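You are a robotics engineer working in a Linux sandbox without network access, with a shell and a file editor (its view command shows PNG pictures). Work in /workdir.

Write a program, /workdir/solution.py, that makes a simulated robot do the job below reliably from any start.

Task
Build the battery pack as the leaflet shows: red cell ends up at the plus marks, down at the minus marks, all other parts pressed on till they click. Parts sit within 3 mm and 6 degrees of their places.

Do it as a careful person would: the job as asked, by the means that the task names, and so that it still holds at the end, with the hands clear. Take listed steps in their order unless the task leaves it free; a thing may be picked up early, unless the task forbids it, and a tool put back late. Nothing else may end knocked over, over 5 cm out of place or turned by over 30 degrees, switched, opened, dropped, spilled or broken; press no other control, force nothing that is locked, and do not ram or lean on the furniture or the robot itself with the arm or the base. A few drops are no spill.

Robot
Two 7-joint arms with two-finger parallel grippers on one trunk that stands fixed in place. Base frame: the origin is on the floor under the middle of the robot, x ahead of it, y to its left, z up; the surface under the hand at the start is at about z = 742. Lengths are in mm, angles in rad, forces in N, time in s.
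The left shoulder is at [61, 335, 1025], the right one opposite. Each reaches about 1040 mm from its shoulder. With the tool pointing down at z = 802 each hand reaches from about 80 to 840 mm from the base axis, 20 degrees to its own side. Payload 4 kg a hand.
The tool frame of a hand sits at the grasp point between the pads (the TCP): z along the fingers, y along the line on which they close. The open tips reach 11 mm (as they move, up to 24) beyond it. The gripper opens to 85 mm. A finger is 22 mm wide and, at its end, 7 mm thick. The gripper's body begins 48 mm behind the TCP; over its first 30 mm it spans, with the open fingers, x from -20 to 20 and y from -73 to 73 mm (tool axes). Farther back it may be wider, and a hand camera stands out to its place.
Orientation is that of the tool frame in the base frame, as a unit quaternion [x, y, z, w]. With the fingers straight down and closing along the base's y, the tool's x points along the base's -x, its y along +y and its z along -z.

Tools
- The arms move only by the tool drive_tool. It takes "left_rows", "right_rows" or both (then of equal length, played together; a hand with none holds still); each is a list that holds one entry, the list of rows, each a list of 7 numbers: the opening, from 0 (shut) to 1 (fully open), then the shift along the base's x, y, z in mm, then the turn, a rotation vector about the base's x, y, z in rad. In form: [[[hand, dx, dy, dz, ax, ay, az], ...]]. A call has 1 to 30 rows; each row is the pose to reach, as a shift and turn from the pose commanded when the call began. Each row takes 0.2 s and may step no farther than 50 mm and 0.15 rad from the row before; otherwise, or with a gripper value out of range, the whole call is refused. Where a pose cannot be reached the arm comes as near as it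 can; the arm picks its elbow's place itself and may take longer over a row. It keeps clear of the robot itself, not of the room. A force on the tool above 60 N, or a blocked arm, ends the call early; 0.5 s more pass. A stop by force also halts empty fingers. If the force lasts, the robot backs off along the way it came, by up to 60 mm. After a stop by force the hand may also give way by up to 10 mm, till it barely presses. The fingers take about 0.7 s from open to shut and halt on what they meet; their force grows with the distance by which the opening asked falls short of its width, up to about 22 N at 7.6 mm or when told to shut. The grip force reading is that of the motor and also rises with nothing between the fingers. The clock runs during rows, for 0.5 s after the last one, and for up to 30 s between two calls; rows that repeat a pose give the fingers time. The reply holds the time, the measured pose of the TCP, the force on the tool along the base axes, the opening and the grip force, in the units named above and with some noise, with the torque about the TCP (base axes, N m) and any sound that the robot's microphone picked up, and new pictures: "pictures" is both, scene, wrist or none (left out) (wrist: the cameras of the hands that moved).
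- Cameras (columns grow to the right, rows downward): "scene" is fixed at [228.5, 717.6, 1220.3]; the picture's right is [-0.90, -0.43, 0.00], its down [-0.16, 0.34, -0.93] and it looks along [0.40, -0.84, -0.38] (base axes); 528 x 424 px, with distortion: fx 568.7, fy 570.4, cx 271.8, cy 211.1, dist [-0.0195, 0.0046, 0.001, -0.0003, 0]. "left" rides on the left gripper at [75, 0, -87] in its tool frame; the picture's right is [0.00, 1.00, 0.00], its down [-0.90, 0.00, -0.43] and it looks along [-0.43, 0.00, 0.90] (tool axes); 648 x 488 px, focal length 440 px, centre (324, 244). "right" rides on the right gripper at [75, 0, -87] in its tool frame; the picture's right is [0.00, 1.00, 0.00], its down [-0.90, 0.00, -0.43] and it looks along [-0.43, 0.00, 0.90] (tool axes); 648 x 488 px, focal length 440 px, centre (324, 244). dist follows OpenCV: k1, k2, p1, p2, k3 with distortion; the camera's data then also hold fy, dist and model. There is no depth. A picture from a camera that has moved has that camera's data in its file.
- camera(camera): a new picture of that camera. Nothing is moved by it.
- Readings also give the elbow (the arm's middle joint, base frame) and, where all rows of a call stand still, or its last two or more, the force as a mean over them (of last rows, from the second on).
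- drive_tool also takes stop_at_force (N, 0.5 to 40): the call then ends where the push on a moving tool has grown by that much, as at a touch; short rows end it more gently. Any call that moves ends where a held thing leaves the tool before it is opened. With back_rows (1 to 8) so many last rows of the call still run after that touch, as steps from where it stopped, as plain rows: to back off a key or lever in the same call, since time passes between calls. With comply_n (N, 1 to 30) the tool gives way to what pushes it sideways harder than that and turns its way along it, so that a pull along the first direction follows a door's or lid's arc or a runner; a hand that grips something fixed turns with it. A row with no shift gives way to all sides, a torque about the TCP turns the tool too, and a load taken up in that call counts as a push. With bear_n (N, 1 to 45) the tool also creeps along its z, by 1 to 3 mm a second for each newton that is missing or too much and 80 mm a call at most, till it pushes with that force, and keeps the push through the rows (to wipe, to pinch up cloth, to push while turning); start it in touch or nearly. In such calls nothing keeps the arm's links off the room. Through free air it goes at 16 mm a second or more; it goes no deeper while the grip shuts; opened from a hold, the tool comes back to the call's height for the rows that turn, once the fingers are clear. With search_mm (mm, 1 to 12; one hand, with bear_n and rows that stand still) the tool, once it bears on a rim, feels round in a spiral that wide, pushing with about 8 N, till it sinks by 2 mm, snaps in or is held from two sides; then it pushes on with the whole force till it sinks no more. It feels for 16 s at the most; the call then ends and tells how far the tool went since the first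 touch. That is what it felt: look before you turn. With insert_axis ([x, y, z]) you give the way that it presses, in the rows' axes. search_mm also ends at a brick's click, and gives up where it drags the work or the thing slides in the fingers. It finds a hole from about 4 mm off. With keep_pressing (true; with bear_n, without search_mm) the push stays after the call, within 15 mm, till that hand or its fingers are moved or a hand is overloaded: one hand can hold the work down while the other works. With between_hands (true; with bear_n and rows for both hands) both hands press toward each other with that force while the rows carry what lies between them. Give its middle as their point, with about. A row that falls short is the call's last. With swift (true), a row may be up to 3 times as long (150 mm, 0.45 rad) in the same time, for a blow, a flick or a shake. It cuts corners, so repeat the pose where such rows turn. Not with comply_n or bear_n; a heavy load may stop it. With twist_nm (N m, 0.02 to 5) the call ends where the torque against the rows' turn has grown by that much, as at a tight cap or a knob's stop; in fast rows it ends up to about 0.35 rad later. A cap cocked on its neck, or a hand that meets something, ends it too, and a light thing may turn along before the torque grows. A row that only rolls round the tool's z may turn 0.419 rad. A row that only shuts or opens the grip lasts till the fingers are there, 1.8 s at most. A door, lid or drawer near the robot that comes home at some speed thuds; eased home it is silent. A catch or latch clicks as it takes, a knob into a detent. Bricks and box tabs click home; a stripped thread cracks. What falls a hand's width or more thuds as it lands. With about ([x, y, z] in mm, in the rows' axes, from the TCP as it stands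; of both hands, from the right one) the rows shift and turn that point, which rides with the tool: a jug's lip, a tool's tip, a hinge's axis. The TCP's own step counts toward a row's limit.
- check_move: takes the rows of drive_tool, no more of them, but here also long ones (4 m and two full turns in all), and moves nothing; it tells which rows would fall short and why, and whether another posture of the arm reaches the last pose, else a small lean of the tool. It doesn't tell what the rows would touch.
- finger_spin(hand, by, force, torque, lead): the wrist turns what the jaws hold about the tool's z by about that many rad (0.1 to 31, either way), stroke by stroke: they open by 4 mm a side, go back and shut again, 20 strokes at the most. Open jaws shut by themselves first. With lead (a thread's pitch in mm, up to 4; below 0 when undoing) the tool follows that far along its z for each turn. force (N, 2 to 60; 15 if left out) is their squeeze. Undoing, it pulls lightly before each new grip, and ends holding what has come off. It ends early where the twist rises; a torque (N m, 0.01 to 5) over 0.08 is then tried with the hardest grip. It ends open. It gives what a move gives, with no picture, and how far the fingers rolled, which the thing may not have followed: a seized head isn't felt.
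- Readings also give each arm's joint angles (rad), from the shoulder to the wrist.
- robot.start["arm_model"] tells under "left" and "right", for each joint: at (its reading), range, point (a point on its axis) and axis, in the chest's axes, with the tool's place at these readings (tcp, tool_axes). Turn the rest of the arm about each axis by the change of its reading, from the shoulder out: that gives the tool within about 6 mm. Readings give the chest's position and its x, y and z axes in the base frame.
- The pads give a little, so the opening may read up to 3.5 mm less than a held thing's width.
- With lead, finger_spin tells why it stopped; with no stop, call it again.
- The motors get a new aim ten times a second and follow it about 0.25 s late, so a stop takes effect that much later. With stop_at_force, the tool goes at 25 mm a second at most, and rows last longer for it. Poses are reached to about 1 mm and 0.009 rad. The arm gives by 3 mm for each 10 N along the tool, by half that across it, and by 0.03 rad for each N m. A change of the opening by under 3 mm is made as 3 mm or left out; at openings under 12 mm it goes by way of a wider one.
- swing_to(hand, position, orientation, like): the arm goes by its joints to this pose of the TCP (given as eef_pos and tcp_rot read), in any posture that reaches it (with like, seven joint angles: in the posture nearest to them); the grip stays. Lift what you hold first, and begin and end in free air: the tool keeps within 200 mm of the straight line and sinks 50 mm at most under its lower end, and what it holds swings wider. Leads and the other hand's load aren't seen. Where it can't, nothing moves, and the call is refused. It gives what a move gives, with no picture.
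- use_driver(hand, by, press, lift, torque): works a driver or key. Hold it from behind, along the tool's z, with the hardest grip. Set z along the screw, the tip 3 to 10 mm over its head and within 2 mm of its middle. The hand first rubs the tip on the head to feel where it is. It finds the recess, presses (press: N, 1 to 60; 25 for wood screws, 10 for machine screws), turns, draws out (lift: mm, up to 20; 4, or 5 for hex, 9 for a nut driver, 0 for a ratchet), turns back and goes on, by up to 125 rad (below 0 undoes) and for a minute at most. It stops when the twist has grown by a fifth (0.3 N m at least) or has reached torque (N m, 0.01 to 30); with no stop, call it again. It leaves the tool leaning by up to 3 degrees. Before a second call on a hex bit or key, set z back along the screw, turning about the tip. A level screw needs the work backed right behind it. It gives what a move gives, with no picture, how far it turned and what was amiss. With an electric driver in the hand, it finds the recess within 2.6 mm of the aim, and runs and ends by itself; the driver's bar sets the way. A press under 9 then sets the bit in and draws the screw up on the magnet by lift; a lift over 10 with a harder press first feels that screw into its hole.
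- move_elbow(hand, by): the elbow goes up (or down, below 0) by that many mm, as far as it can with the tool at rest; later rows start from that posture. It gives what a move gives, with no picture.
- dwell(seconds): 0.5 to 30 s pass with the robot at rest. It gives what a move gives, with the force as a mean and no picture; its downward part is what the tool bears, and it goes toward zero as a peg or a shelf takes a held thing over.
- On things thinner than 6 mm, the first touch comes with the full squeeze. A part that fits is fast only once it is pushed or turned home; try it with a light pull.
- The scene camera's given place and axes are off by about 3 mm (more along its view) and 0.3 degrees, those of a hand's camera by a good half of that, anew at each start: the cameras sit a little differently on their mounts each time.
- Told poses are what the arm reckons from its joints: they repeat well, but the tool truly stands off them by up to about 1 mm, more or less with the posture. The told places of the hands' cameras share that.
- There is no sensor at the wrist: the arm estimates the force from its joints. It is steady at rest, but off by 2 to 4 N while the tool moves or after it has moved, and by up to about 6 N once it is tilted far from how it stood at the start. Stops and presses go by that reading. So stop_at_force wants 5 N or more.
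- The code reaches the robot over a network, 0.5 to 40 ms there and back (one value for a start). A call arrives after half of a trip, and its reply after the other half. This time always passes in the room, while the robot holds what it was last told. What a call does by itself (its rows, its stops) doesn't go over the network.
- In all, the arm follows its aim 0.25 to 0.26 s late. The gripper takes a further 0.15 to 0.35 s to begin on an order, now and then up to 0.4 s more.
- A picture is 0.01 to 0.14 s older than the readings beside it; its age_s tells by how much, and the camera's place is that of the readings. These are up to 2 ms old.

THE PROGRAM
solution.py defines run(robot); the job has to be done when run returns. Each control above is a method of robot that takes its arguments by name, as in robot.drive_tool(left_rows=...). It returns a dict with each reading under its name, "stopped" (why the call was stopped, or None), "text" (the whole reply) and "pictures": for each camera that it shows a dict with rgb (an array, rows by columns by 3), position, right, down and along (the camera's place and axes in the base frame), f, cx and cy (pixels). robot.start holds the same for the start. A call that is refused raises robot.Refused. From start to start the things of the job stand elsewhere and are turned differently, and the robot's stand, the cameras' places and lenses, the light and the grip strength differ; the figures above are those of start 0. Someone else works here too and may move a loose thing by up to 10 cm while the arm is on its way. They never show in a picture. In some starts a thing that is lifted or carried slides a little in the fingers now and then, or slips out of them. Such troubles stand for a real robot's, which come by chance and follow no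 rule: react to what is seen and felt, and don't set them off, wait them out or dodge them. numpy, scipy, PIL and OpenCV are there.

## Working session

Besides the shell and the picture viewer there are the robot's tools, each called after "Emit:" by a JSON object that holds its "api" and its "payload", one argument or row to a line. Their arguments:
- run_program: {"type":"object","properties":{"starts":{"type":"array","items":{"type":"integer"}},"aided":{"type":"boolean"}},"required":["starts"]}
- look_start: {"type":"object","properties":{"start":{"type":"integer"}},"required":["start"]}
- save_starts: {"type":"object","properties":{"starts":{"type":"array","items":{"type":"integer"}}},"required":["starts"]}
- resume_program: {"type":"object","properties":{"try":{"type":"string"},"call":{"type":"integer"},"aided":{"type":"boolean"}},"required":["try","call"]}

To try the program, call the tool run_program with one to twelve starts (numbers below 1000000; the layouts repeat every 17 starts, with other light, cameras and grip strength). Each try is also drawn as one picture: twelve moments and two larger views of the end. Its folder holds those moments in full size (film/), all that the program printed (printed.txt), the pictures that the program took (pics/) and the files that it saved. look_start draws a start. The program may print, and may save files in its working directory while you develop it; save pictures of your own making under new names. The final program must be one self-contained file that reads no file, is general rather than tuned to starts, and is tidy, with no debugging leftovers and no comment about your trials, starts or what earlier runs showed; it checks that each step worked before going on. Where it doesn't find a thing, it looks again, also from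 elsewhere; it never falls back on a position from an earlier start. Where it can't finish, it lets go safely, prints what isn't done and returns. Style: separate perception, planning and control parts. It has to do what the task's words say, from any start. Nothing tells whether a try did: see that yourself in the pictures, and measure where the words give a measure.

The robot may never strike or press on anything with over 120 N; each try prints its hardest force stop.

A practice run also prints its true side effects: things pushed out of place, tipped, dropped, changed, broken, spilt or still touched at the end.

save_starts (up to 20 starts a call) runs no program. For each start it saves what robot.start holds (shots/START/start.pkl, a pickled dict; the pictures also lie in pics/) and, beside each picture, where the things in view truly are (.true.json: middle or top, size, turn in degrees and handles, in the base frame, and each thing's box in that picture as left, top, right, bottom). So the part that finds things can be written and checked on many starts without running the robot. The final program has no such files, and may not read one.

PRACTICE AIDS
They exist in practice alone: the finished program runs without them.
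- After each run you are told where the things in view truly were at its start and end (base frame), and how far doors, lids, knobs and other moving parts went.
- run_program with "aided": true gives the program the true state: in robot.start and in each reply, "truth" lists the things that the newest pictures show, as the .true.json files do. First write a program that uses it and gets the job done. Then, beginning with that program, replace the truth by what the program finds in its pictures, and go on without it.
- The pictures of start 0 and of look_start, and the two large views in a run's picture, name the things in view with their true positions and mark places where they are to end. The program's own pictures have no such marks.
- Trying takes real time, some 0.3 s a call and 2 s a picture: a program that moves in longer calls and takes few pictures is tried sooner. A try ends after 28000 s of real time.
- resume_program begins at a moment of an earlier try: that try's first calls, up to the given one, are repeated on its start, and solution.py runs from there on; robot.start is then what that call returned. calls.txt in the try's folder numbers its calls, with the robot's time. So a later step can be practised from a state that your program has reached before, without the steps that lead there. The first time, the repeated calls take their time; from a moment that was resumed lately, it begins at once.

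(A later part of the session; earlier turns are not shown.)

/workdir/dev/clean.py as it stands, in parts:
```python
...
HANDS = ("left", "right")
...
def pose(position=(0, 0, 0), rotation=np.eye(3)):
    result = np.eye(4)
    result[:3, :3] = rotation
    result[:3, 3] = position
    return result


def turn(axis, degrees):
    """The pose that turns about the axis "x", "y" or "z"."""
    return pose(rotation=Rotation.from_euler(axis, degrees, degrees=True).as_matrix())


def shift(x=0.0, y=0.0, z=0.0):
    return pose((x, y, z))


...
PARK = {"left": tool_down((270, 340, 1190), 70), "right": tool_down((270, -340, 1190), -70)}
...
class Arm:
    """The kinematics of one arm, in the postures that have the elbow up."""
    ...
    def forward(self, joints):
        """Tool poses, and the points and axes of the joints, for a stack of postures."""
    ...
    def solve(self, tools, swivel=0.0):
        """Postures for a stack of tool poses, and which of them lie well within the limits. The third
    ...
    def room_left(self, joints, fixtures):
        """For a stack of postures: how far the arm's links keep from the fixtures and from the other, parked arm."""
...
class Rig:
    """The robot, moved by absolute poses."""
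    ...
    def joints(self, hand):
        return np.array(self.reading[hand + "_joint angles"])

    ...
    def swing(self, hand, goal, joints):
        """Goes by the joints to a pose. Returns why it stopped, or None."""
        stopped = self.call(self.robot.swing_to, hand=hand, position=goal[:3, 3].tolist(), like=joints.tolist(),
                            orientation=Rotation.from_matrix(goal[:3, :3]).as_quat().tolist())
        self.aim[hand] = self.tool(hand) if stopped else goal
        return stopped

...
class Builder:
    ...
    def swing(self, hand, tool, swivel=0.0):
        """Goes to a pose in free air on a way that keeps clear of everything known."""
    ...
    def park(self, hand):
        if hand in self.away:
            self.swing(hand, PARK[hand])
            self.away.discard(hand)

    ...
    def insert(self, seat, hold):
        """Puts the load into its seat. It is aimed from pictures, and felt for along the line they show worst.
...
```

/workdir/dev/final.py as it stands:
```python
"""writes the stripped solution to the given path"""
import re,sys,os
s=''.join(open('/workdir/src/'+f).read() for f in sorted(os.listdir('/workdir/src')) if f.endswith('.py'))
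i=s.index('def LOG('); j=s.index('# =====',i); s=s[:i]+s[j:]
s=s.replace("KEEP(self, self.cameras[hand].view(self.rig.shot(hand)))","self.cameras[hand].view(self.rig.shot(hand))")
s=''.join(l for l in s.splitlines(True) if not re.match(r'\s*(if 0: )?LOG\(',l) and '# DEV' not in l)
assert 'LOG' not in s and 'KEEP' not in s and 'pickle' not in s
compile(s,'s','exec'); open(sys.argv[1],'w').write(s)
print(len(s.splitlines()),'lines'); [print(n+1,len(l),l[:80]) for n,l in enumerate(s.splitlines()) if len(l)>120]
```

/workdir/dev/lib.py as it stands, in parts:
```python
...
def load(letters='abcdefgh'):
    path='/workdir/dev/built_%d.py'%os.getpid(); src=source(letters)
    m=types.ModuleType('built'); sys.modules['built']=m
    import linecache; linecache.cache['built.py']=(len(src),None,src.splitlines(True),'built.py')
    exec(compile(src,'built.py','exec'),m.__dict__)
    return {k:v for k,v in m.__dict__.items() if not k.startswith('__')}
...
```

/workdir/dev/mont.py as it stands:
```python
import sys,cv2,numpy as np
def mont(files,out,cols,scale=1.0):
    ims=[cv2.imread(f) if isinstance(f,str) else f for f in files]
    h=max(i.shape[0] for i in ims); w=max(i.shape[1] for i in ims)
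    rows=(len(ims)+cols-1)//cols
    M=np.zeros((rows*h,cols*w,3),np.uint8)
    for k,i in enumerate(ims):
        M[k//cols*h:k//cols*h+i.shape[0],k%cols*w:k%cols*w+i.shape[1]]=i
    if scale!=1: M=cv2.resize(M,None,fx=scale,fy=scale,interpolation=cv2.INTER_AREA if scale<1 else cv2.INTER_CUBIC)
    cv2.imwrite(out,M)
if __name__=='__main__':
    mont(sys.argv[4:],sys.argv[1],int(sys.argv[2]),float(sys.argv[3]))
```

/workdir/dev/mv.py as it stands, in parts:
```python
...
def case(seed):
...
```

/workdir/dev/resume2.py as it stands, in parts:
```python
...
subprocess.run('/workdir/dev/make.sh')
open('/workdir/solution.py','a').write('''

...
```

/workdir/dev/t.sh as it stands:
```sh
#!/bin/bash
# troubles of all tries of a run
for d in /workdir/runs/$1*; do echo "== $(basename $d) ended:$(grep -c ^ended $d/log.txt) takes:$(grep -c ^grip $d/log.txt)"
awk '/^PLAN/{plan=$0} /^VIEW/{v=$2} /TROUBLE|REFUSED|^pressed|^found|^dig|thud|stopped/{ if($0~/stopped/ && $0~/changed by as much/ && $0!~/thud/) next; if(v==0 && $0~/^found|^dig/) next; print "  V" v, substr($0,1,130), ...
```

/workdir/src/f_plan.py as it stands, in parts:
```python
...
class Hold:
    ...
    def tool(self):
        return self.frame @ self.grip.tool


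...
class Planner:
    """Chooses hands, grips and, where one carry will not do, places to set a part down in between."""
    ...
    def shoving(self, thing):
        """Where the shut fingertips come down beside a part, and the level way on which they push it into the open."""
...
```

Emit:
{"api": "resume_program", "payload": {
  "try": "045_start1006",
  "call": 210,
  "aided": true
}}

```text
start 1006: the program ran to its end; ended at 1512 s after 457 calls; force stops 0; side effects: none; picture: runs/048_start1006/film.png
truly, at the start (base frame, mm): battery pack base middle [561.0, -113.0, 783.0], turned -95.0 degrees; teal battery cell middle [579.0, 103.0, 777.0], turned 121.0 degrees; teal battery cell middle [568.0, 191.0, 781.0], turned -94.0 degrees; teal battery cell middle [608.0, 188.0, 781.0], turned -94.0 degrees; teal battery cell middle [759.0, 192.0, 777.0], turned -148.0 degrees; teal battery cell middle [551.0, 240.0, 781.0], turned -94.0 degrees; teal battery cell middle [591.0, 238.0, 781.0], turned -94.0 degrees; teal battery cell middle [662.0, 238.0, 781.0], turned 35.0 degrees; upper cell holder middle [685.0, 3.0, 751.0], turned -87.0 degrees; blue cell link middle [387.0, -30.0, 751.0], turned -56.0 degrees; blue cell link middle [568.0, -378.0, 753.0], turned -2.0 degrees; blue cell link middle [810.0, -367.0, 753.0], turned 85.0 degrees; red terminal cap middle [477.0, -162.0, 756.0], turned 128.0 degrees; green protection module middle [411.0, -344.0, 750.0], turned 149.0 degrees; orange blade fuse middle [362.0, -207.0, 745.0], turned -23.0 degrees; white spacer bar middle [533.0, 336.0, 754.0], turned -93.0 degrees
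truly, at the end (base frame, mm): battery pack base middle [561.0, -113.0, 783.0], turned -95.0 degrees; teal battery cell middle [563.0, -86.0, 782.0], turned 104.0 degrees; teal battery cell middle [554.0, -189.0, 782.0], turned -155.0 degrees; teal battery cell middle [566.0, -61.0, 782.0], turned -114.0 degrees; teal battery cell middle [559.0, -137.0, 782.0], turned -177.0 degrees; teal battery cell middle [561.0, -112.0, 782.0], turned -154.0 degrees; teal battery cell middle [556.0, -164.0, 782.0], turned -123.0 degrees; teal battery cell middle [569.0, -34.0, 782.0], turned 53.0 degrees; upper cell holder middle [561.0, -112.0, 818.0], turned -95.0 degrees; blue cell link middle [565.0, -73.0, 829.0], turned -95.0 degrees; blue cell link middle [560.0, -125.0, 829.0], turned 85.0 degrees; blue cell link middle [877.0, -326.0, 753.0], turned 79.0 degrees; red terminal cap middle [477.0, -162.0, 756.0], turned 128.0 degrees; green protection module middle [411.0, -344.0, 750.0], turned 149.0 degrees; orange blade fuse middle [362.0, -207.0, 745.0], turned -23.0 degrees
Stopped: the link on cells 6 and 7 could not be fitted: no hand can get at the link. Not fitted: the link on cells 6 and 7, the cap, the module, the fuse.
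```

```bash
cd /workdir && ls runs/048_start1006 | head -8; f=runs/048_start1006/log.txt; [ -f $f ] || f=runs/048_start1006/printed.txt; grep -v -E "^    (camera|swing_to|call)[^a-z]*\[\]$" $f | grep -v -E "^track (base|rack|stand|module|fuse|cap)" | cut -c1-170 | head -70
```

```text
calls.txt
film
film.png
log.txt
pics
printed.txt
solution.py
survey.pkl
found base [ 561. -115.  792.] up [0. 0. 1.]
found rack [590. 214. 752.] up [-0. -0.  1.]
found stand [ 675. -230.  750.] up [-0.  0.  1.]
found link [ 905. -342.  754.] up [-0. -0.  1.]
found module [ 412. -346.  750.] up [ 0. -0.  1.]
found fuse [ 362. -209.  745.] up [0.   1.   0.03]
found cap [ 478. -163.  756.] up [-0.  0.  1.]
PLAN the link on cells 6 and 7 [ 905. -342.  754.] left seats inf 0
DRAG right [ 933. -342.  756.] [-47.   0.   0.] [ 0.71  0.23 -0.66]
VIEW 1
track link [-4.3  0.8  0.1] [-0.  -0.  -0.4] found 0.91 len 362
    call 498.0 stopped in row 8 (right hand): the arm was blocked (upper arm on something outside); the commanded pose is now the measured one ['the right upper arm leant
    call 499.7  ['hardest press of base, trunk or arm so far: 64 N', 'stops so far: 1']
    call 502.3  ['hardest press of base, trunk or arm so far: 64 N', 'stops so far: 1']
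    call 504.6  ['hardest press of base, trunk or arm so far: 64 N', 'stops so far: 1']
    call 507.0  ['hardest press of base, trunk or arm so far: 64 N', 'stops so far: 1']
    call 508.6  ['hardest press of base, trunk or arm so far: 64 N', 'stops so far: 1']
    call 512.4  ['hardest press of base, trunk or arm so far: 64 N', 'stops so far: 1']
    call 514.0  ['hardest press of base, trunk or arm so far: 64 N', 'stops so far: 1']
VIEW 2
    call 516.5  ['hardest press of base, trunk or arm so far: 64 N', 'stops so far: 1']
VIEW 3
    call 519.8  ['hardest press of base, trunk or arm so far: 64 N', 'stops so far: 1']
VIEW 4
    call 521.5  ['hardest press of base, trunk or arm so far: 64 N', 'stops so far: 1']
VIEW 5
found link [ 880. -327.  754.] up [ 0. -0.  1.]
PLAN the link on cells 6 and 7 [ 880. -327.  754.] left seats inf 0
TROUBLE no hand can get at the link
    call 532.2  ['hardest press of base, trunk or arm so far: 64 N', 'stops so far: 1']
    call 534.4  ['hardest press of base, trunk or arm so far: 64 N', 'stops so far: 1']
VIEW 6
    call 537.3  ['hardest press of base, trunk or arm so far: 64 N', 'stops so far: 1']
VIEW 7
    call 541.9  ['hardest press of base, trunk or arm so far: 64 N', 'stops so far: 1']
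VIEW 8
    call 545.8  ['hardest press of base, trunk or arm so far: 64 N', 'stops so far: 1']
    call 549.8  ['hardest press of base, trunk or arm so far: 64 N', 'stops so far: 1']
VIEW 9
    call 552.4  ['hardest press of base, trunk or arm so far: 64 N', 'stops so far: 1']
VIEW 10
    call 555.5  ['hardest press of base, trunk or arm so far: 64 N', 'stops so far: 1']
VIEW 11
    call 557.2  ['hardest press of base, trunk or arm so far: 64 N', 'stops so far: 1']
VIEW 12
dig link 12 [ 866. -319.  793.] 0.58
found link [ 858. -318.  786.] up [ 0.45 -0.63 -0.63]
PLAN the link on cells 6 and 7 [ 858. -318.  786.] left seats inf 0
TROUBLE no hand can get at the link
    call 580.7  ['hardest press of base, trunk or arm so far: 64 N', 'stops so far: 1']
    call 582.4  ['hardest press of base, trunk or arm so far: 64 N', 'stops so far: 1']
VIEW 13
    call 585.2  ['hardest press of base, trunk or arm so far: 64 N', 'stops so far: 1']
    call 598.4  ['hardest press of base, trunk or arm so far: 64 N', 'stops so far: 1']
    call 600.6  ['hardest press of base, trunk or arm so far: 64 N', 'stops so far: 1']
VIEW 14
    call 603.8  ['hardest press of base, trunk or arm so far: 64 N', 'stops so far: 1']
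VIEW 15
    call 608.4  ['hardest press of base, trunk or arm so far: 64 N', 'stops so far: 1']
VIEW 16
    call 611.7  ['hardest press of base, trunk or arm so far: 64 N', 'stops so far: 1']
    call 616.3  ['hardest press of base, trunk or arm so far: 64 N', 'stops so far: 1']
VIEW 17
    call 618.9  ['hardest press of base, trunk or arm so far: 64 N', 'stops so far: 1']
VIEW 18
    call 622.0  ['hardest press of base, trunk or arm so far: 64 N', 'stops so far: 1']
VIEW 19
    call 623.9  ['hardest press of base, trunk or arm so far: 64 N', 'stops so far: 1']
VIEW 20
dig link 11 [718. 386. 742.] 0.16
```

```bash
cd /workdir && grep -m1 "blocked" runs/048_start1006/log.txt | cut -c1-600; cat runs/048_start1006/printed.txt | cut -c1-300; grep -E "^(2[3-9][0-9]) " runs/048_start1006/calls.txt | grep -B6 -A2 blocked | cut -c1-120; grep -l -i -E "leant|blocked" runs/*/calls.txt runs/*/log.txt 2>/dev/null | head; ls runs/048_start1006/film; python - <<'EOF'
import pickle,numpy as np
st=pickle.load(open('shots/1006/start.pkl','rb')); print(st['chest position'],st['chest axes'])
EOF
```

```text
    call 498.0 stopped in row 8 (right hand): the arm was blocked (upper arm on something outside); the commanded pose is now the measured one ['the right upper arm leant on something, up to 65 N', 'hardest press of base, trunk or arm so far: 64 N', 'stops so far: 1']
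Stopped: the link on cells 6 and 7 could not be fitted: no hand can get at the link. Not fitted: the link on cells 6 and 7, the cap, the module, the fuse.
runs/041_start216/log.txt
runs/048_start1006/log.txt
00_0s.png
01_51s.png
02_100s.png
03_142s.png
04_226s.png
05_317s.png
06_509s.png
07_722s.png
08_897s.png
09_1051s.png
10_1294s.png
11_1512s.png
[-0.1, 0.2, 1024.9] [[1.0, 0.0, 0.0], [0.0, 1.0, 0.0], [0.0, 0.0, 1.0]]
```

View /workdir/runs/048_start1006/film.png

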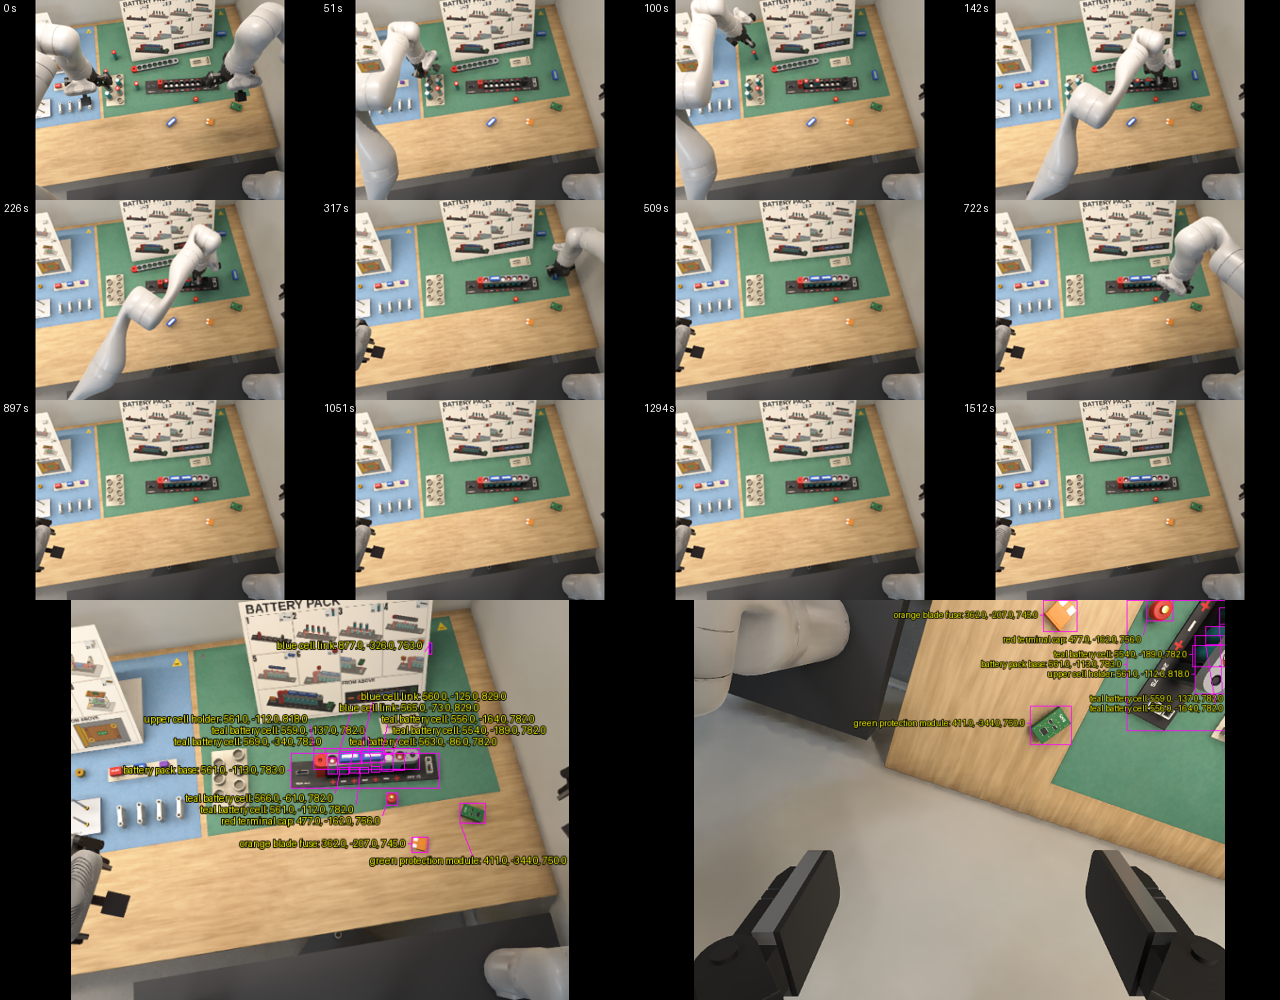

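```bash
cd /workdir && grep -i -E -B4 -A2 "leant|blocked" runs/041_start216/log.txt | cut -c1-260 | head -20; cat > dev/q1.py <<'EOF'
from mv import *
s,sc,t=case(-1); t.frame=shift(905,-342,742)@turn('z',80)
st=pickle.load(open('shots/1006/start.pkl','rb')); arms={h:Arm(st,h) for h in HANDS}; park={h:arms[h].solve(PARK[h][None])[0][0] for h in HANDS}; pl=Planner(arms,sc,lambda h:park[h])
hold,way=pl.shoving(t); a=arms[hold.hand]; print(hold.swivel,hold.tool[:3,2],hold.tool[:3,3],way, 'wall',sc.room.low)
for T in (shift(z=90)@hold.tool,hold.tool,pose(way/2)@hold.tool,pose(way)@hold.tool):
    for sw in (0,-.6,.6):
        q,ok=a.solve(T[None],sw); P=a.forward(q)[1][0]; print(sw,ok,q[0],'elbow',P[3].round(),'wrist',P[5].round(),a.room_left(q,sc.room.fixtures).round())
print(st['arm_model']['right']['range'])
EOF
python dev/q1.py
```

```text
    call 684.7  []
    call 686.3  []
grip 49.9 servo [0.2 0.5 0.6] [-2.2  1.2  4.6]
    call 688.1  []
    call 696.7  ['the right upper arm leant on something, up to 61 N', 'hardest press of base, trunk or arm so far: 59 N']
VIEW 69
in hand module [-0.4  0.6  0.6] [ 0.1  0.  -0. ] found 0.74 len 878
0.0 [ 0.71  0.23 -0.66] [ 923.59 -348.84  781.12] [-47.   0.   0.] wall [ 198. -495.]
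0 [ True] [-0.14  1.08 -0.    0.97 -0.88  0.44  0.11] elbow [ 427. -388. 1222.] wrist [ 703. -421. 1077.] [12.]
-0.6 [ True] [ 0.09  1.13  0.6   0.99 -1.5   0.71  0.3 ] elbow [ 441. -301. 1201.] wrist [ 704. -421. 1077.] [12.]
0.6 [ True] [-0.36  1.16 -0.6   0.96  0.26  0.35 -0.61] elbow [ 417. -473. 1196.] wrist [ 703. -421. 1077.] [-53.]
0 [ True] [-0.14  1.22 -0.    0.98 -1.16  0.37  0.41] elbow [ 450. -391. 1170.] wrist [ 704. -421.  987.] [12.]
-0.6 [ True] [ 0.09  1.27  0.6   0.99 -1.71  0.67  0.49] elbow [ 462. -299. 1146.] wrist [ 704. -421.  987.] [12.]
0.6 [False] [-0.36  1.3  -0.6   0.96  0.28  0.22 -0.56] elbow [ 436. -480. 1140.] wrist [ 703. -421.  987.] [-60.]
0 [ True] [-0.15  1.17 -0.    1.11 -1.36  0.35  0.63] elbow [ 442. -392. 1190.] wrist [ 680. -421.  987.] [12.]
-0.6 [ True] [ 0.11  1.23  0.6   1.12 -1.8   0.68  0.62] elbow [ 455. -291. 1164.] wrist [ 680. -421.  987.] [12.]
0.6 [False] [-0.4   1.26 -0.6   1.09  0.36  0.15 -0.65] elbow [ 425. -490. 1158.] wrist [ 680. -421.  987.] [-70.]
0 [ True] [-0.15  1.12 -0.    1.22 -1.56  0.34  0.85] elbow [ 434. -393. 1207.] wrist [ 657. -421.  987.] [12.]
-0.6 [ True] [ 0.13  1.19  0.6   1.24 -1.88  0.7   0.74] elbow [ 449. -284. 1179.] wrist [ 657. -421.  987.] [12.]
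0.6 [False] [-0.43  1.22 -0.6   1.21  0.54  0.08 -0.84] elbow [ 416. -499. 1173.] wrist [ 656. -421.  987.] [-79.]
[[-3.05433, 3.05433], [-2.19911, 2.19911], [-3.05433, 3.05433], [0.03491, 2.53073], [-3.05433, 3.05433], [-2.04204, 2.04204], [-3.05433, 3.05433]]
```

```bash
cd /workdir; sed -i 's/thud|stopped\//thud|stopped|leant\//' dev/t.sh; grep -c SWIVELS runs/041_start216/solution.py; grep -l "\[\]$" runs/*/log.txt | wc -l; ls runs/*/log.txt | wc -l; grep -l "hardest" runs/*/log.txt runs/*/printed.txt; grep -n "leant" runs/041_start216/log.txt | cut -d: -f1 | head -1 | xargs -I{} awk -v n={} 'NR>n-22 && NR<n+6' runs/041_start216/log.txt | cut -c1-150; awk '$2>670 && $2<700' runs/041_start216/calls.txt | tr '\n' ';'
```

```text
0
52
52
runs/041_start216/log.txt
runs/048_start1006/log.txt
runs/004_start0/printed.txt
runs/005_start0/printed.txt
    call 669.8  []
VIEW 66
track base [-0.2 -0.1 -0.1] [ 0.1 -0.   0. ] found 0.92 len 3590
confirm cap [-0.9  0.1  0. ] [ 1.6 -0.2 -0.2] found 0.97 len 272
polarity 479 58
PLAN the module [ 723. -294.  746.] right table 18.2 65
    call 675.0  []
    call 676.1  []
VIEW 67
track module [-3.8  1.8  5.3] [-0.7  1.7 -1. ] found 0.85 len 572
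    call 677.2  []
TROUBLE the module is not where it was
PLAN the module [ 720. -292.  751.] right table 18.2 65
    call 679.9  []
    call 680.6  []
VIEW 68
track module [-0.3 -0.5  0.7] [-0.9  1.1  0.4] found 0.81 len 563
    call 684.7  []
    call 686.3  []
grip 49.9 servo [0.2 0.5 0.6] [-2.2  1.2  4.6]
    call 688.1  []
    call 696.7  ['the right upper arm leant on something, up to 61 N', 'hardest press of base, trunk or arm so far: 59 N']
VIEW 69
in hand module [-0.4  0.6  0.6] [ 0.1  0.  -0. ] found 0.74 len 878
    call 697.5  ['hardest press of base, trunk or arm so far: 59 N']
    call 700.5  ['hardest press of base, trunk or arm so far: 59 N']
    call 704.0 stopped in row 15 (right hand): the force on the tool changed by as much as was asked; the commanded pose now lies on the row's line, a
307 675.0 s swing_to;308 676.1 s drive_tool;309 676.2 s camera;310 677.2 s drive_tool;311 679.9 s swing_to;312 680.6 s drive_tool;313 680.6 s camera;314 684.7 s drive_tool;315 686.3 s drive_tool;316 688.1 s drive_tool;317 696.7 s swing_to;318 696.7 s camera;319 697.5 s drive_tool;
```

```bash
cd /workdir && grep -h -m2 -E "hardest|leant" runs/004_start0/printed.txt runs/005_start0/printed.txt | cut -c1-200; grep -E "^PLAN" runs/041_start216/log.txt | tail -4; python - <<'EOF'
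import sys; sys.path.insert(0,'dev')
from lib import *
st=None
for n in (68,69):
    D=pickle.load(open(f'runs/041_start216/view{n:03d}.pkl','rb')); T=D['shot'][1]; a=Arm(D['start'],'right')
    q,ok=a.solve(T[None]); P=a.forward(q)[1][0]
    print(n,T[:3,3].round(),T[:3,2].round(2),T[:3,0].round(2),q[0],ok,'elbow',P[3].round(),'wrist',P[5].round(),D['room'][0])
    if n==68: q0=q[0]
qs=np.linspace(q0,q[0],11); P=a.forward(qs)[1]; print(P[:,3].round().tolist()); print(P[:,5].round().tolist())
EOF
```

```text
the right upper arm leant on something, up to 23 N
the right upper arm leant on something, up to 47 N
the right upper arm leant on something, up to 40 N
hardest press of base, trunk or arm so far: 33 N
PLAN the module [344. 184. 755.] right seats 21.7 75
PLAN the module [344. 184. 755.] left table 26.4 83
PLAN the module [428.  -0. 755.] right seats 15.1 75
PLAN the fuse [ 367. -122.  745.] right seats 16.7 7
68 [ 718. -292.  867.] [ 0.16  0.03 -0.99] [0.98 0.08 0.17] [ 0.04  0.86 -0.    1.12 -0.03  0.99  0.06] [ True] elbow [ 380. -321. 1298.] wrist [ 668. -302. 1172.] [ 458. -426.]
69 [ 435. -244.  862.] [-0.61  0.36 -0.71] [-0.61  0.36  0.7 ] [-0.04  0.89 -0.    1.4  -0.33  1.57  2.79] [ True] elbow [ 387. -350. 1289.] wrist [ 623. -354. 1081.] [ 458. -426.]
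[[380.0, -321.0, 1298.0], [381.0, -324.0, 1297.0], [382.0, -327.0, 1296.0], [382.0, -330.0, 1295.0], [383.0, -333.0, 1294.0], [384.0, -336.0, 1293.0], [385.0, -338.0, 1293.0], [385.0, -341.0, 1292.0], [386.0, -344.0, 1291.0], [387.0, -347.0, 1290.0], [387.0, -350.0, 1289.0]]
[[668.0, -302.0, 1172.0], [665.0, -308.0, 1162.0], [661.0, -313.0, 1153.0], [657.0, -318.0, 1143.0], [653.0, -324.0, 1134.0], [649.0, -329.0, 1125.0], [645.0, -334.0, 1116.0], [640.0, -339.0, 1107.0], [634.0, -344.0, 1098.0], [629.0, -349.0, 1089.0], [623.0, -354.0, 1081.0]]
```

```bash
cd /workdir && python - <<'EOF'
import sys; sys.path.insert(0,'dev')
from lib import *
D=pickle.load(open(f'runs/041_start216/view069.pkl','rb')); T=D['shot'][1]; a=Arm(D['start'],'right'); q=a.solve(T[None])[0][0]
open('solution.py','w').write(f'''
def run(robot):
    def show(r): print(r['time_s'], r['right_joint angles'], r['right_elbow'], r['right_eef_pos'], r.get('stopped'), [l for l in r.get('text','').split('\\n') if 'leant' in l or 'swing' in l or 'posture' in l])
    show(robot.start)
    show(robot.swing_to(hand='right', position={T[:3,3].tolist()}, orientation={Rotation.from_matrix(T[:3,:3]).as_quat().tolist()}, like={q.tolist()}))
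''')
print(q)
EOF
```

```text
[-0.04  0.89 -0.    1.4  -0.33  1.57  2.79]
```

Emit:
{"api": "resume_program", "payload": {
  "try": "041_start216",
  "call": 316,
  "aided": true
}}

```text
start 216: the program ran to its end; ended at 687 s after 1 calls; force stops 0; side effects: pack guard is still touched; picture: runs/049_start216/film.png
truly, at the start (base frame, mm): battery pack base middle [583.0, -56.0, 783.0], turned -95.0 degrees; teal battery cell middle [499.0, 90.0, 777.0], turned -45.0 degrees; teal battery cell middle [477.0, 191.0, 752.0], turned 91.0 degrees; teal battery cell middle [626.0, 172.0, 781.0], turned -88.0 degrees; teal battery cell middle [654.0, 109.0, 753.0], turned -9.0 degrees; teal battery cell middle [564.0, 218.0, 781.0], turned -88.0 degrees; teal battery cell middle [604.0, 219.0, 781.0], turned -88.0 degrees; teal battery cell middle [667.0, 237.0, 781.0], turned -3.0 degrees; upper cell holder middle [687.0, -32.0, 751.0], turned -86.0 degrees; blue cell link middle [484.0, 17.0, 753.0], turned 48.0 degrees; blue cell link middle [380.0, -31.0, 751.0], turned -113.0 degrees; blue cell link middle [559.0, -365.0, 753.0], turned 129.0 degrees; red terminal cap middle [500.0, -298.0, 756.0], turned -136.0 degrees; green protection module middle [721.0, -294.0, 752.0], turned 5.0 degrees; orange blade fuse middle [368.0, -123.0, 745.0], turned -174.0 degrees; cell rack middle [605.0, 195.0, 752.0], turned 2.0 degrees
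truly, at the end (base frame, mm): battery pack base middle [583.0, -61.0, 783.0], turned -95.0 degrees; teal battery cell middle [590.0, 18.0, 782.0], turned 1.0 degrees; teal battery cell middle [585.0, -34.0, 782.0], turned -42.0 degrees; teal battery cell middle [577.0, -14.0, 792.0], turned 139.0 degrees; teal battery cell middle [426.0, -45.0, 751.0], turned 160.0 degrees; teal battery cell middle [613.0, -142.0, 766.0], turned 86.0 degrees; teal battery cell middle [676.0, -91.0, 753.0], turned 8.0 degrees; teal battery cell middle [697.0, 276.0, 752.0], turned -57.0 degrees; upper cell holder middle [696.0, -31.0, 751.0], turned -82.0 degrees; blue cell link middle [584.0, -73.0, 771.0], turned 85.0 degrees; blue cell link middle [353.0, -22.0, 751.0], turned -110.0 degrees; blue cell link middle [547.0, -124.0, 767.0], turned 13.0 degrees; red terminal cap middle [591.0, 22.0, 831.0], turned -114.0 degrees; green protection module middle [420.0, -236.0, 842.0], turned 150.0 degrees; orange blade fuse middle [368.0, -123.0, 745.0], turned -174.0 degrees; fuse stand middle [688.0, -267.0, 750.0], turned -6.0 degrees
678.8 [0.065, 0.876, 0.03, 1.089, -0.033, 1.03, 0.058] [383.0, -313.9, 1294.1] [718.3, -292.4, 867.3] None []
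687.3 [-0.075, 0.894, -0.056, 1.4, -0.304, 1.56, 2.749] [387.1, -360.0, 1287.8] [434.3, -243.5, 861.8] None ['the right upper arm leant on something, up to 55 N']
```

```bash
cd /workdir && ls runs/049_start216/film; python - <<'EOF'
import sys,glob,re; sys.path.insert(0,'dev')
from lib import *
D=pickle.load(open(f'runs/041_start216/view069.pkl','rb')); a=Arm(D['start'],'right')
q0=np.array([0.065, 0.876, 0.03, 1.089, -0.033, 1.03, 0.058]); q1=np.array([-0.075, 0.894, -0.056, 1.4, -0.304, 1.56, 2.749])
T,P,_=a.forward(np.linspace(q0,q1,9)); print(T[:,:3,3].round().tolist())
# distribution of swing durations
d=[]
for f in glob.glob('runs/04[0-6]*/calls.txt'):
    L=[l.split() for l in open(f) if l[0].isdigit()]
    d+=[float(b[1])-float(a_[1]) for a_,b in zip(L,L[1:]) if b[3].startswith('swing')]
print(len(d),np.percentile(d,[10,50,75,90,99]))
EOF
```

```text
00_0s.png
01_28s.png
02_70s.png
03_92s.png
04_128s.png
05_177s.png
06_226s.png
07_294s.png
08_363s.png
09_454s.png
10_563s.png
11_687s.png
[[718.0, -293.0, 867.0], [681.0, -291.0, 852.0], [643.0, -287.0, 841.0], [605.0, -281.0, 834.0], [568.0, -275.0, 832.0], [532.0, -268.0, 833.0], [497.0, -260.0, 839.0], [465.0, -252.0, 849.0], [434.0, -244.0, 862.0]]
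2308 [ 1.6   3.4   4.6   7.7  18.97]
```

```bash
cd /workdir && cat > dev/x_swing.py <<'EOF'

def run(robot):
    rig = Rig(robot); a = Arm(robot.start, 'right'); b = Arm(robot.start, 'left')
    rig.swing('left', PARK['left'], b.solve(PARK['left'][None])[0][0])
    def go(q, tag=None):
        q = np.array(q, float); q0, t0 = rig.joints('right'), rig.reading['time_s']
        try:
            rig.swing('right', a.forward(q[None])[0][0], q); msg = [l for l in rig.reading['text'].split('\n') if 'leant' in l]
        except Trouble as e:
            msg = str(e)[:330]
        T = a.forward(np.linspace(q0, q, 21))[0][:, :3, 3]
        if tag: print(tag, 'dt %.1f' % (rig.reading['time_s'] - t0), 'dq', (q - q0).round(2), 'off %.2f' % abs(rig.joints('right') - q).max(), 'sink %.0f' % (min(T[0, 2], T[-1, 2]) - T[:, 2].min()), msg)
    def creep(q):
        q0 = rig.joints('right')
        for x in np.linspace(q0, q, 2 + int(abs(np.array(q) - q0).max() / 0.7))[1:]: go(x)
    A = np.array([0.065, 0.876, 0.03, 1.089, -0.033, 1.03, 0.058]); B = np.array([-0.04, 0.89, 0, 1.4, -0.33, 1.57, 2.79])
    up = np.array([0, -0.15, 0, 0, 0, 0, 0])
    creep(A + up); creep(A); go(B, 'full'); go(A, 'back'); creep(A)
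    go((A + B) / 2, 'half1'); go(B, 'half2'); creep(A)
    go(np.r_[B[:6], A[6]], 'no roll'); creep(A); go(np.r_[A[:6], B[6]], 'roll only'); creep(A + up)
    go(B + up, 'higher'); creep(A + up)
    for j in range(7):
        for d in (0.2, 0.6):
            go(A + up + d * np.eye(7)[j] * (-1 if j in (1, 3) else 1), 'j%d' % j); creep(A + up)
    C = np.array([0.487, 1.162, 0.037, 0.475, -0.188, 1.011, -2.827]); E = np.array([0.43, 1.02, 0.02, 0.65, 0.15, 1.3, -0.85])
    creep(C + 2 * up); go(E + 2 * up, 'refused one, higher')
EOF
python dev/final.py dev/clean.py; python - <<'EOF'
s=open('/workdir/dev/clean.py').read(); open('/workdir/solution.py','w').write(s[:s.index('def run(robot)')]+'np.set_printoptions(suppress=True,linewidth=200)\n'+open('/workdir/dev/x_swing.py').read())
EOF
```

```text
2049 lines
```

Emit:
{"api": "run_program", "payload": {
  "starts": [12],
  "aided": true
}}

```text
start 12: the program ran to its end; ended at 165 s after 61 calls; force stops 0; side effects: none; picture: runs/050_start12/film.png
truly, at the start (base frame, mm): battery pack base middle [583.0, -56.0, 783.0], turned -95.0 degrees; teal battery cell middle [499.0, 89.0, 777.0], turned -45.0 degrees; teal battery cell middle [477.0, 191.0, 752.0], turned 91.0 degrees; teal battery cell middle [626.0, 172.0, 781.0], turned -88.0 degrees; teal battery cell middle [654.0, 109.0, 753.0], turned -10.0 degrees; teal battery cell middle [565.0, 217.0, 781.0], turned -88.0 degrees; teal battery cell middle [604.0, 219.0, 781.0], turned -88.0 degrees; teal battery cell middle [667.0, 236.0, 781.0], turned -3.0 degrees; upper cell holder middle [687.0, -33.0, 751.0], turned -86.0 degrees; blue cell link middle [484.0, 17.0, 753.0], turned 48.0 degrees; blue cell link middle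 [380.0, -32.0, 751.0], turned -113.0 degrees; blue cell link middle [559.0, -365.0, 753.0], turned 129.0 degrees; red terminal cap middle [500.0, -299.0, 756.0], turned -136.0 degrees; green protection module middle [721.0, -294.0, 752.0], turned 5.0 degrees; orange blade fuse middle [368.0, -123.0, 745.0], turned -174.0 degrees; fuse stand middle [688.0, -267.0, 750.0], turned -6.0 degrees
truly, at the end (base frame, mm): battery pack base middle [583.0, -56.0, 783.0], turned -95.0 degrees; teal battery cell middle [499.0, 89.0, 777.0], turned -45.0 degrees; teal battery cell middle [477.0, 191.0, 752.0], turned 91.0 degrees; teal battery cell middle [626.0, 172.0, 781.0], turned -88.0 degrees; teal battery cell middle [654.0, 109.0, 753.0], turned -10.0 degrees; teal battery cell middle [565.0, 217.0, 781.0], turned -88.0 degrees; teal battery cell middle [604.0, 219.0, 781.0], turned -88.0 degrees; teal battery cell middle [667.0, 236.0, 781.0], turned -3.0 degrees; upper cell holder middle [687.0, -33.0, 751.0], turned -86.0 degrees; blue cell link middle [484.0, 17.0, 753.0], turned 48.0 degrees; blue cell link middle [380.0, -32.0, 751.0], turned -113.0 degrees; blue cell link middle [559.0, -365.0, 753.0], turned 129.0 degrees; red terminal cap middle [500.0, -299.0, 756.0], turned -136.0 degrees; green protection module middle [721.0, -294.0, 752.0], turned 5.0 degrees; orange blade fuse middle [368.0, -123.0, 745.0], turned -174.0 degrees; leaflet middle [852.0, -99.0, 875.0], turned -91.0 degrees
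full dt 8.4 dq [-0.09  0.02 -0.01  0.31 -0.32  0.54  2.74] off 0.07 sink 29 []
back dt 8.5 dq [ 0.14 -0.02  0.1  -0.31  0.26 -0.53 -2.7 ] off 0.00 sink 30 []
half1 dt 4.7 dq [-0.05  0.01 -0.02  0.16 -0.15  0.27  1.36] off 0.02 sink 0 []
half2 dt 4.5 dq [-0.06  0.01 -0.04  0.16 -0.13  0.26  1.35] off 0.06 sink 0 []
no roll dt 2.3 dq [-0.11  0.02 -0.04  0.31 -0.28  0.54 -0.01] off 0.01 sink 30 []
roll only dt 8.5 dq [-0.    0.   -0.    0.    0.   -0.    2.73] off 0.04 sink 0 []
higher dt 8.5 dq [-0.11  0.02 -0.05  0.31 -0.28  0.54  2.72] off 0.06 sink 13 []
j0 dt 2.0 dq [ 0.19  0.   -0.02 -0.    0.02  0.   -0.01] off 0.02 sink 0 []
j0 dt 2.9 dq [ 0.59  0.   -0.02  0.    0.02  0.   -0.01] off 0.02 sink 0 []
j1 dt 1.3 dq [-0.01 -0.2  -0.02  0.    0.02 -0.   -0.01] off 0.02 sink 0 []
j1 dt 2.2 dq [-0.01 -0.6  -0.02 -0.    0.02  0.   -0.01] off 0.01 sink 0 []
j2 dt 1.2 dq [-0.    0.    0.2  -0.01  0.    0.01 -0.  ] off 0.01 sink 0 []
j2 dt 1.9 dq [ 0.    0.01  0.6  -0.01 -0.01  0.01  0.01] off 0.25 sink 0 []
j3 dt 1.2 dq [-0.   -0.    0.   -0.2  -0.01 -0.    0.  ] off 0.01 sink 0 []
j3 dt 2.2 dq [ 0.    0.    0.01 -0.6  -0.01  0.    0.  ] off 0.03 sink 0 []
j4 dt 1.5 dq [0.01 0.   0.01 0.   0.19 0.   0.  ] off 0.01 sink 0 []
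j4 dt 2.4 dq [ 0.  -0.   0.   0.   0.6 -0.   0. ] off 0.02 sink 0 []
j5 dt 1.4 dq [-0.    0.    0.   -0.   -0.01  0.21  0.01] off 0.01 sink 0 []
j5 dt 2.4 dq [ 0.    0.    0.01 -0.01 -0.01  0.6   0.  ] off 0.01 sink 14 []
j6 dt 1.3 dq [ 0.01 -0.    0.01  0.01 -0.01 -0.01  0.2 ] off 0.01 sink 0 []
j6 dt 2.4 dq [ 0.    0.    0.   -0.   -0.01  0.    0.6 ] off 0.02 sink 0 []
refused one, higher dt 6.5 dq [-0.06 -0.14 -0.04  0.18  0.37  0.28  1.97] off 0.02 sink 0 []
```

```bash
cd /workdir && python - <<'EOF'
import json,glob,numpy as np
for r in ('041_start216','050_start12','045_start1006','004_start0'):
    j=json.load(open(f'runs/{r}/pics/000_scene.json')); print(r,j['position'],np.round(j['along'],2))
P=np.array([json.load(open(f))['position'] for f in glob.glob('runs/*/pics/000_scene.json')+glob.glob('shots/*/pics/000_scene.json')])
P=np.unique(P.round(),axis=0); print(len(P),P.min(0),P.max(0)); print(P[P[:,1]<-150].tolist())
EOF
grep -B12 -m1 leant runs/004_start0/printed.txt | cut -c1-200 | tail -14
```

```text
041_start216 [355.3, -55.7, 1748.4] [ 0.17  0.03 -0.98]
050_start12 [210.4, -267.0, 2058.9] [ 0.27  0.21 -0.94]
045_start1006 [155.4, 43.7, 1809.8] [ 0.31 -0.05 -0.95]
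004_start0 [228.5, 717.6, 1220.3] [ 0.4  -0.84 -0.38]
187 [-812. -412. 1060.] [ 436. 1554. 2294.]
[[26.0, -351.0, 2040.0], [115.0, -348.0, 2013.0], [131.0, -342.0, 2096.0], [159.0, -161.0, 1794.0], [166.0, -299.0, 2042.0], [182.0, -362.0, 2120.0], [191.0, -236.0, 1731.0], [210.0, -267.0, 2059.0], [213.0, -314.0, 1753.0], [218.0, -343.0, 2104.0], [234.0, -411.0, 2068.0], [249.0, -179.0, 1708.0], [268.0, -168.0, 1730.0], [296.0, -200.0, 1738.0], [300.0, -252.0, 1771.0], [301.0, -412.0, 2122.0], [340.0, -360.0, 1756.0], [346.0, -299.0, 1776.0], [350.0, -159.0, 1824.0], [409.0, -213.0, 1769.0]]
left_grasp_force: 0.1
left_joint angles: [-1.314, 0.389, -1.377, 1.593, 0.384, 1.477, 3.056]
left_elbow: [89.0, 482.0, 1416.0]
right_eef_pos: [566.5, -192.6, 880.5]
right_tcp_rot: [-0.408, 0.913, -0.001, 0.002]
right_contact_force: [0.6, 0.7, -0.1]
right_moment: [-0.06, 0.09, -0.03]
right_width: 85.2
right_grasp_force: 0.0
right_joint angles: [-0.286, 0.951, -1.121, 1.449, 0.874, 1.285, 3.07]
right_elbow: [383.2, -435.0, 1273.8]
right joints allow a turn about the tool's z of: [6.283, 0.0]
the right upper arm leant on something, up to 23 N
```

View /workdir/runs/049_start216/film/11_687s.png

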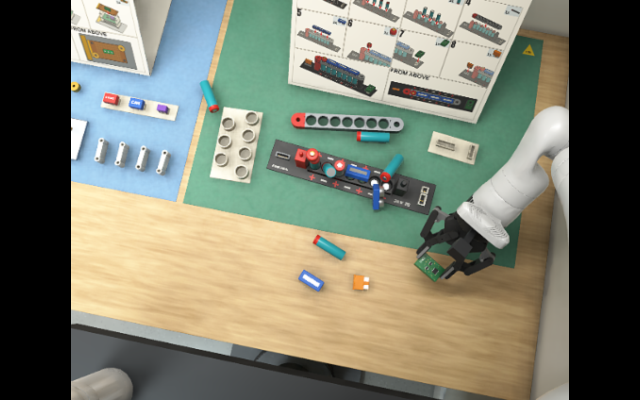

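```bash
cd /workdir && cat > dev/x_swing.py <<'EOF'

def run(robot):
    rig = Rig(robot); a = Arm(robot.start, 'right'); b = Arm(robot.start, 'left')
    def go(q, tag=None):
        q = np.array(q, float); q0, t0 = rig.joints('right'), rig.reading['time_s']
        rig.swing('right', a.forward(q[None])[0][0], q); msg = [l for l in rig.reading['text'].split('\n') if 'leant' in l]
        print(tag, t0, rig.reading['time_s'], rig.joints('right'), rig.reading['right_elbow'], msg)
    A = np.array([0.065, 0.876, 0.03, 1.089, -0.033, 1.03, 0.058]); B = np.array([-0.04, 0.89, 0, 1.4, -0.33, 1.57, 2.79])
    rig.swing('left', PARK['left'], b.solve(PARK['left'][None])[0][0])
    go(A + (0, -0.2, 0, 0, 0, 0, 0)); go(A); go(A); go(B, 'full')
EOF
python - <<'EOF'
s=open('/workdir/dev/clean.py').read(); open('/workdir/solution.py','w').write(s[:s.index('def run(robot)')]+'np.set_printoptions(suppress=True,linewidth=200)\n'+open('/workdir/dev/x_swing.py').read())
EOF
```

```text
(no output)
```

Emit:
{"api": "run_program", "payload": {
  "starts": [216],
  "aided": true
}}

```text
start 216: the program ran to its end; ended at 21 s after 5 calls; force stops 0; side effects: none; picture: runs/051_start216/film.png
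truly, at the start (base frame, mm): battery pack base middle [583.0, -56.0, 783.0], turned -95.0 degrees; teal battery cell middle [499.0, 90.0, 777.0], turned -45.0 degrees; teal battery cell middle [477.0, 191.0, 752.0], turned 91.0 degrees; teal battery cell middle [626.0, 172.0, 781.0], turned -88.0 degrees; teal battery cell middle [654.0, 109.0, 753.0], turned -9.0 degrees; teal battery cell middle [564.0, 218.0, 781.0], turned -88.0 degrees; teal battery cell middle [604.0, 219.0, 781.0], turned -88.0 degrees; teal battery cell middle [667.0, 237.0, 781.0], turned -3.0 degrees; upper cell holder middle [687.0, -32.0, 751.0], turned -86.0 degrees; blue cell link middle [484.0, 17.0, 753.0], turned 48.0 degrees; blue cell link middle [380.0, -31.0, 751.0], turned -113.0 degrees; blue cell link middle [559.0, -365.0, 753.0], turned 129.0 degrees; red terminal cap middle [500.0, -298.0, 756.0], turned -136.0 degrees; green protection module middle [721.0, -294.0, 752.0], turned 5.0 degrees; orange blade fuse middle [368.0, -123.0, 745.0], turned -174.0 degrees; cell rack middle [605.0, 195.0, 752.0], turned 2.0 degrees
truly, at the end (base frame, mm): battery pack base middle [583.0, -56.0, 783.0], turned -95.0 degrees; teal battery cell middle [499.0, 90.0, 777.0], turned -45.0 degrees; teal battery cell middle [477.0, 191.0, 752.0], turned 91.0 degrees; teal battery cell middle [626.0, 172.0, 781.0], turned -88.0 degrees; teal battery cell middle [654.0, 109.0, 753.0], turned -9.0 degrees; teal battery cell middle [564.0, 218.0, 781.0], turned -88.0 degrees; teal battery cell middle [604.0, 219.0, 781.0], turned -88.0 degrees; teal battery cell middle [667.0, 237.0, 781.0], turned -3.0 degrees; upper cell holder middle [687.0, -32.0, 751.0], turned -86.0 degrees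; blue cell link middle [484.0, 17.0, 753.0], turned 48.0 degrees; blue cell link middle [380.0, -31.0, 751.0], turned -113.0 degrees; green protection module middle [721.0, -294.0, 752.0], turned 5.0 degrees; orange blade fuse middle [368.0, -123.0, 745.0], turned -174.0 degrees; fuse stand middle [688.0, -267.0, 750.0], turned -6.0 degrees; leaflet middle [852.0, -98.0, 875.0], turned -91.0 degrees
None 2.8 10.3 [ 0.061  0.674  0.017  1.093 -0.019  1.026  0.052] [323.1, -319.0, 1352.9] []
None 10.3 11.5 [ 0.059  0.88   0.017  1.084 -0.023  1.035  0.054] [384.0, -316.0, 1293.0] []
None 11.5 12.2 [ 0.059  0.878  0.017  1.084 -0.023  1.035  0.054] [384.0, -316.0, 1293.0] []
full 12.2 20.7 [-0.075  0.895 -0.061  1.395 -0.298  1.562  2.756] [386.9, -359.9, 1288.1] []
```

```bash
cd /workdir && ls runs/051_start216/film; tail -5 runs/049_start216/calls.txt; python - <<'EOF'
import sys; sys.path.insert(0,'dev')
from lib import *
D=pickle.load(open(f'runs/041_start216/view069.pkl','rb')); T=D['shot'][1]; a=Arm(D['start'],'right'); q=a.solve(T[None])[0][0]
open('solution.py','w').write(f'''
def run(robot):
    def show(r): print(r['time_s'], r['right_joint angles'], r['right_elbow'], r['right_eef_pos'], r['left_eef_pos'], r['left_elbow'], r['right_width'], r.get('stopped'), [l for l in r.get('text','').split('\\n') if not l.startswith(('left','right_','chest','time'))])
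    show(robot.start)
    show(robot.dwell(seconds=0.5))
    show(robot.swing_to(hand='right', position={T[:3,3].tolist()}, orientation={Rotation.from_matrix(T[:3,:3]).as_quat().tolist()}, like={q.tolist()}))
''')
EOF
```

```text
00_0s.png
01_0s.png
02_10s.png
03_10s.png
04_10s.png
05_10s.png
06_21s.png
07_21s.png
08_21s.png
09_21s.png
10_21s.png
11_21s.png
313 671.3 s camera
314 675.5 s drive_tool
315 677.1 s drive_tool
316 678.8 s drive_tool
317 687.3 s swing_to
```

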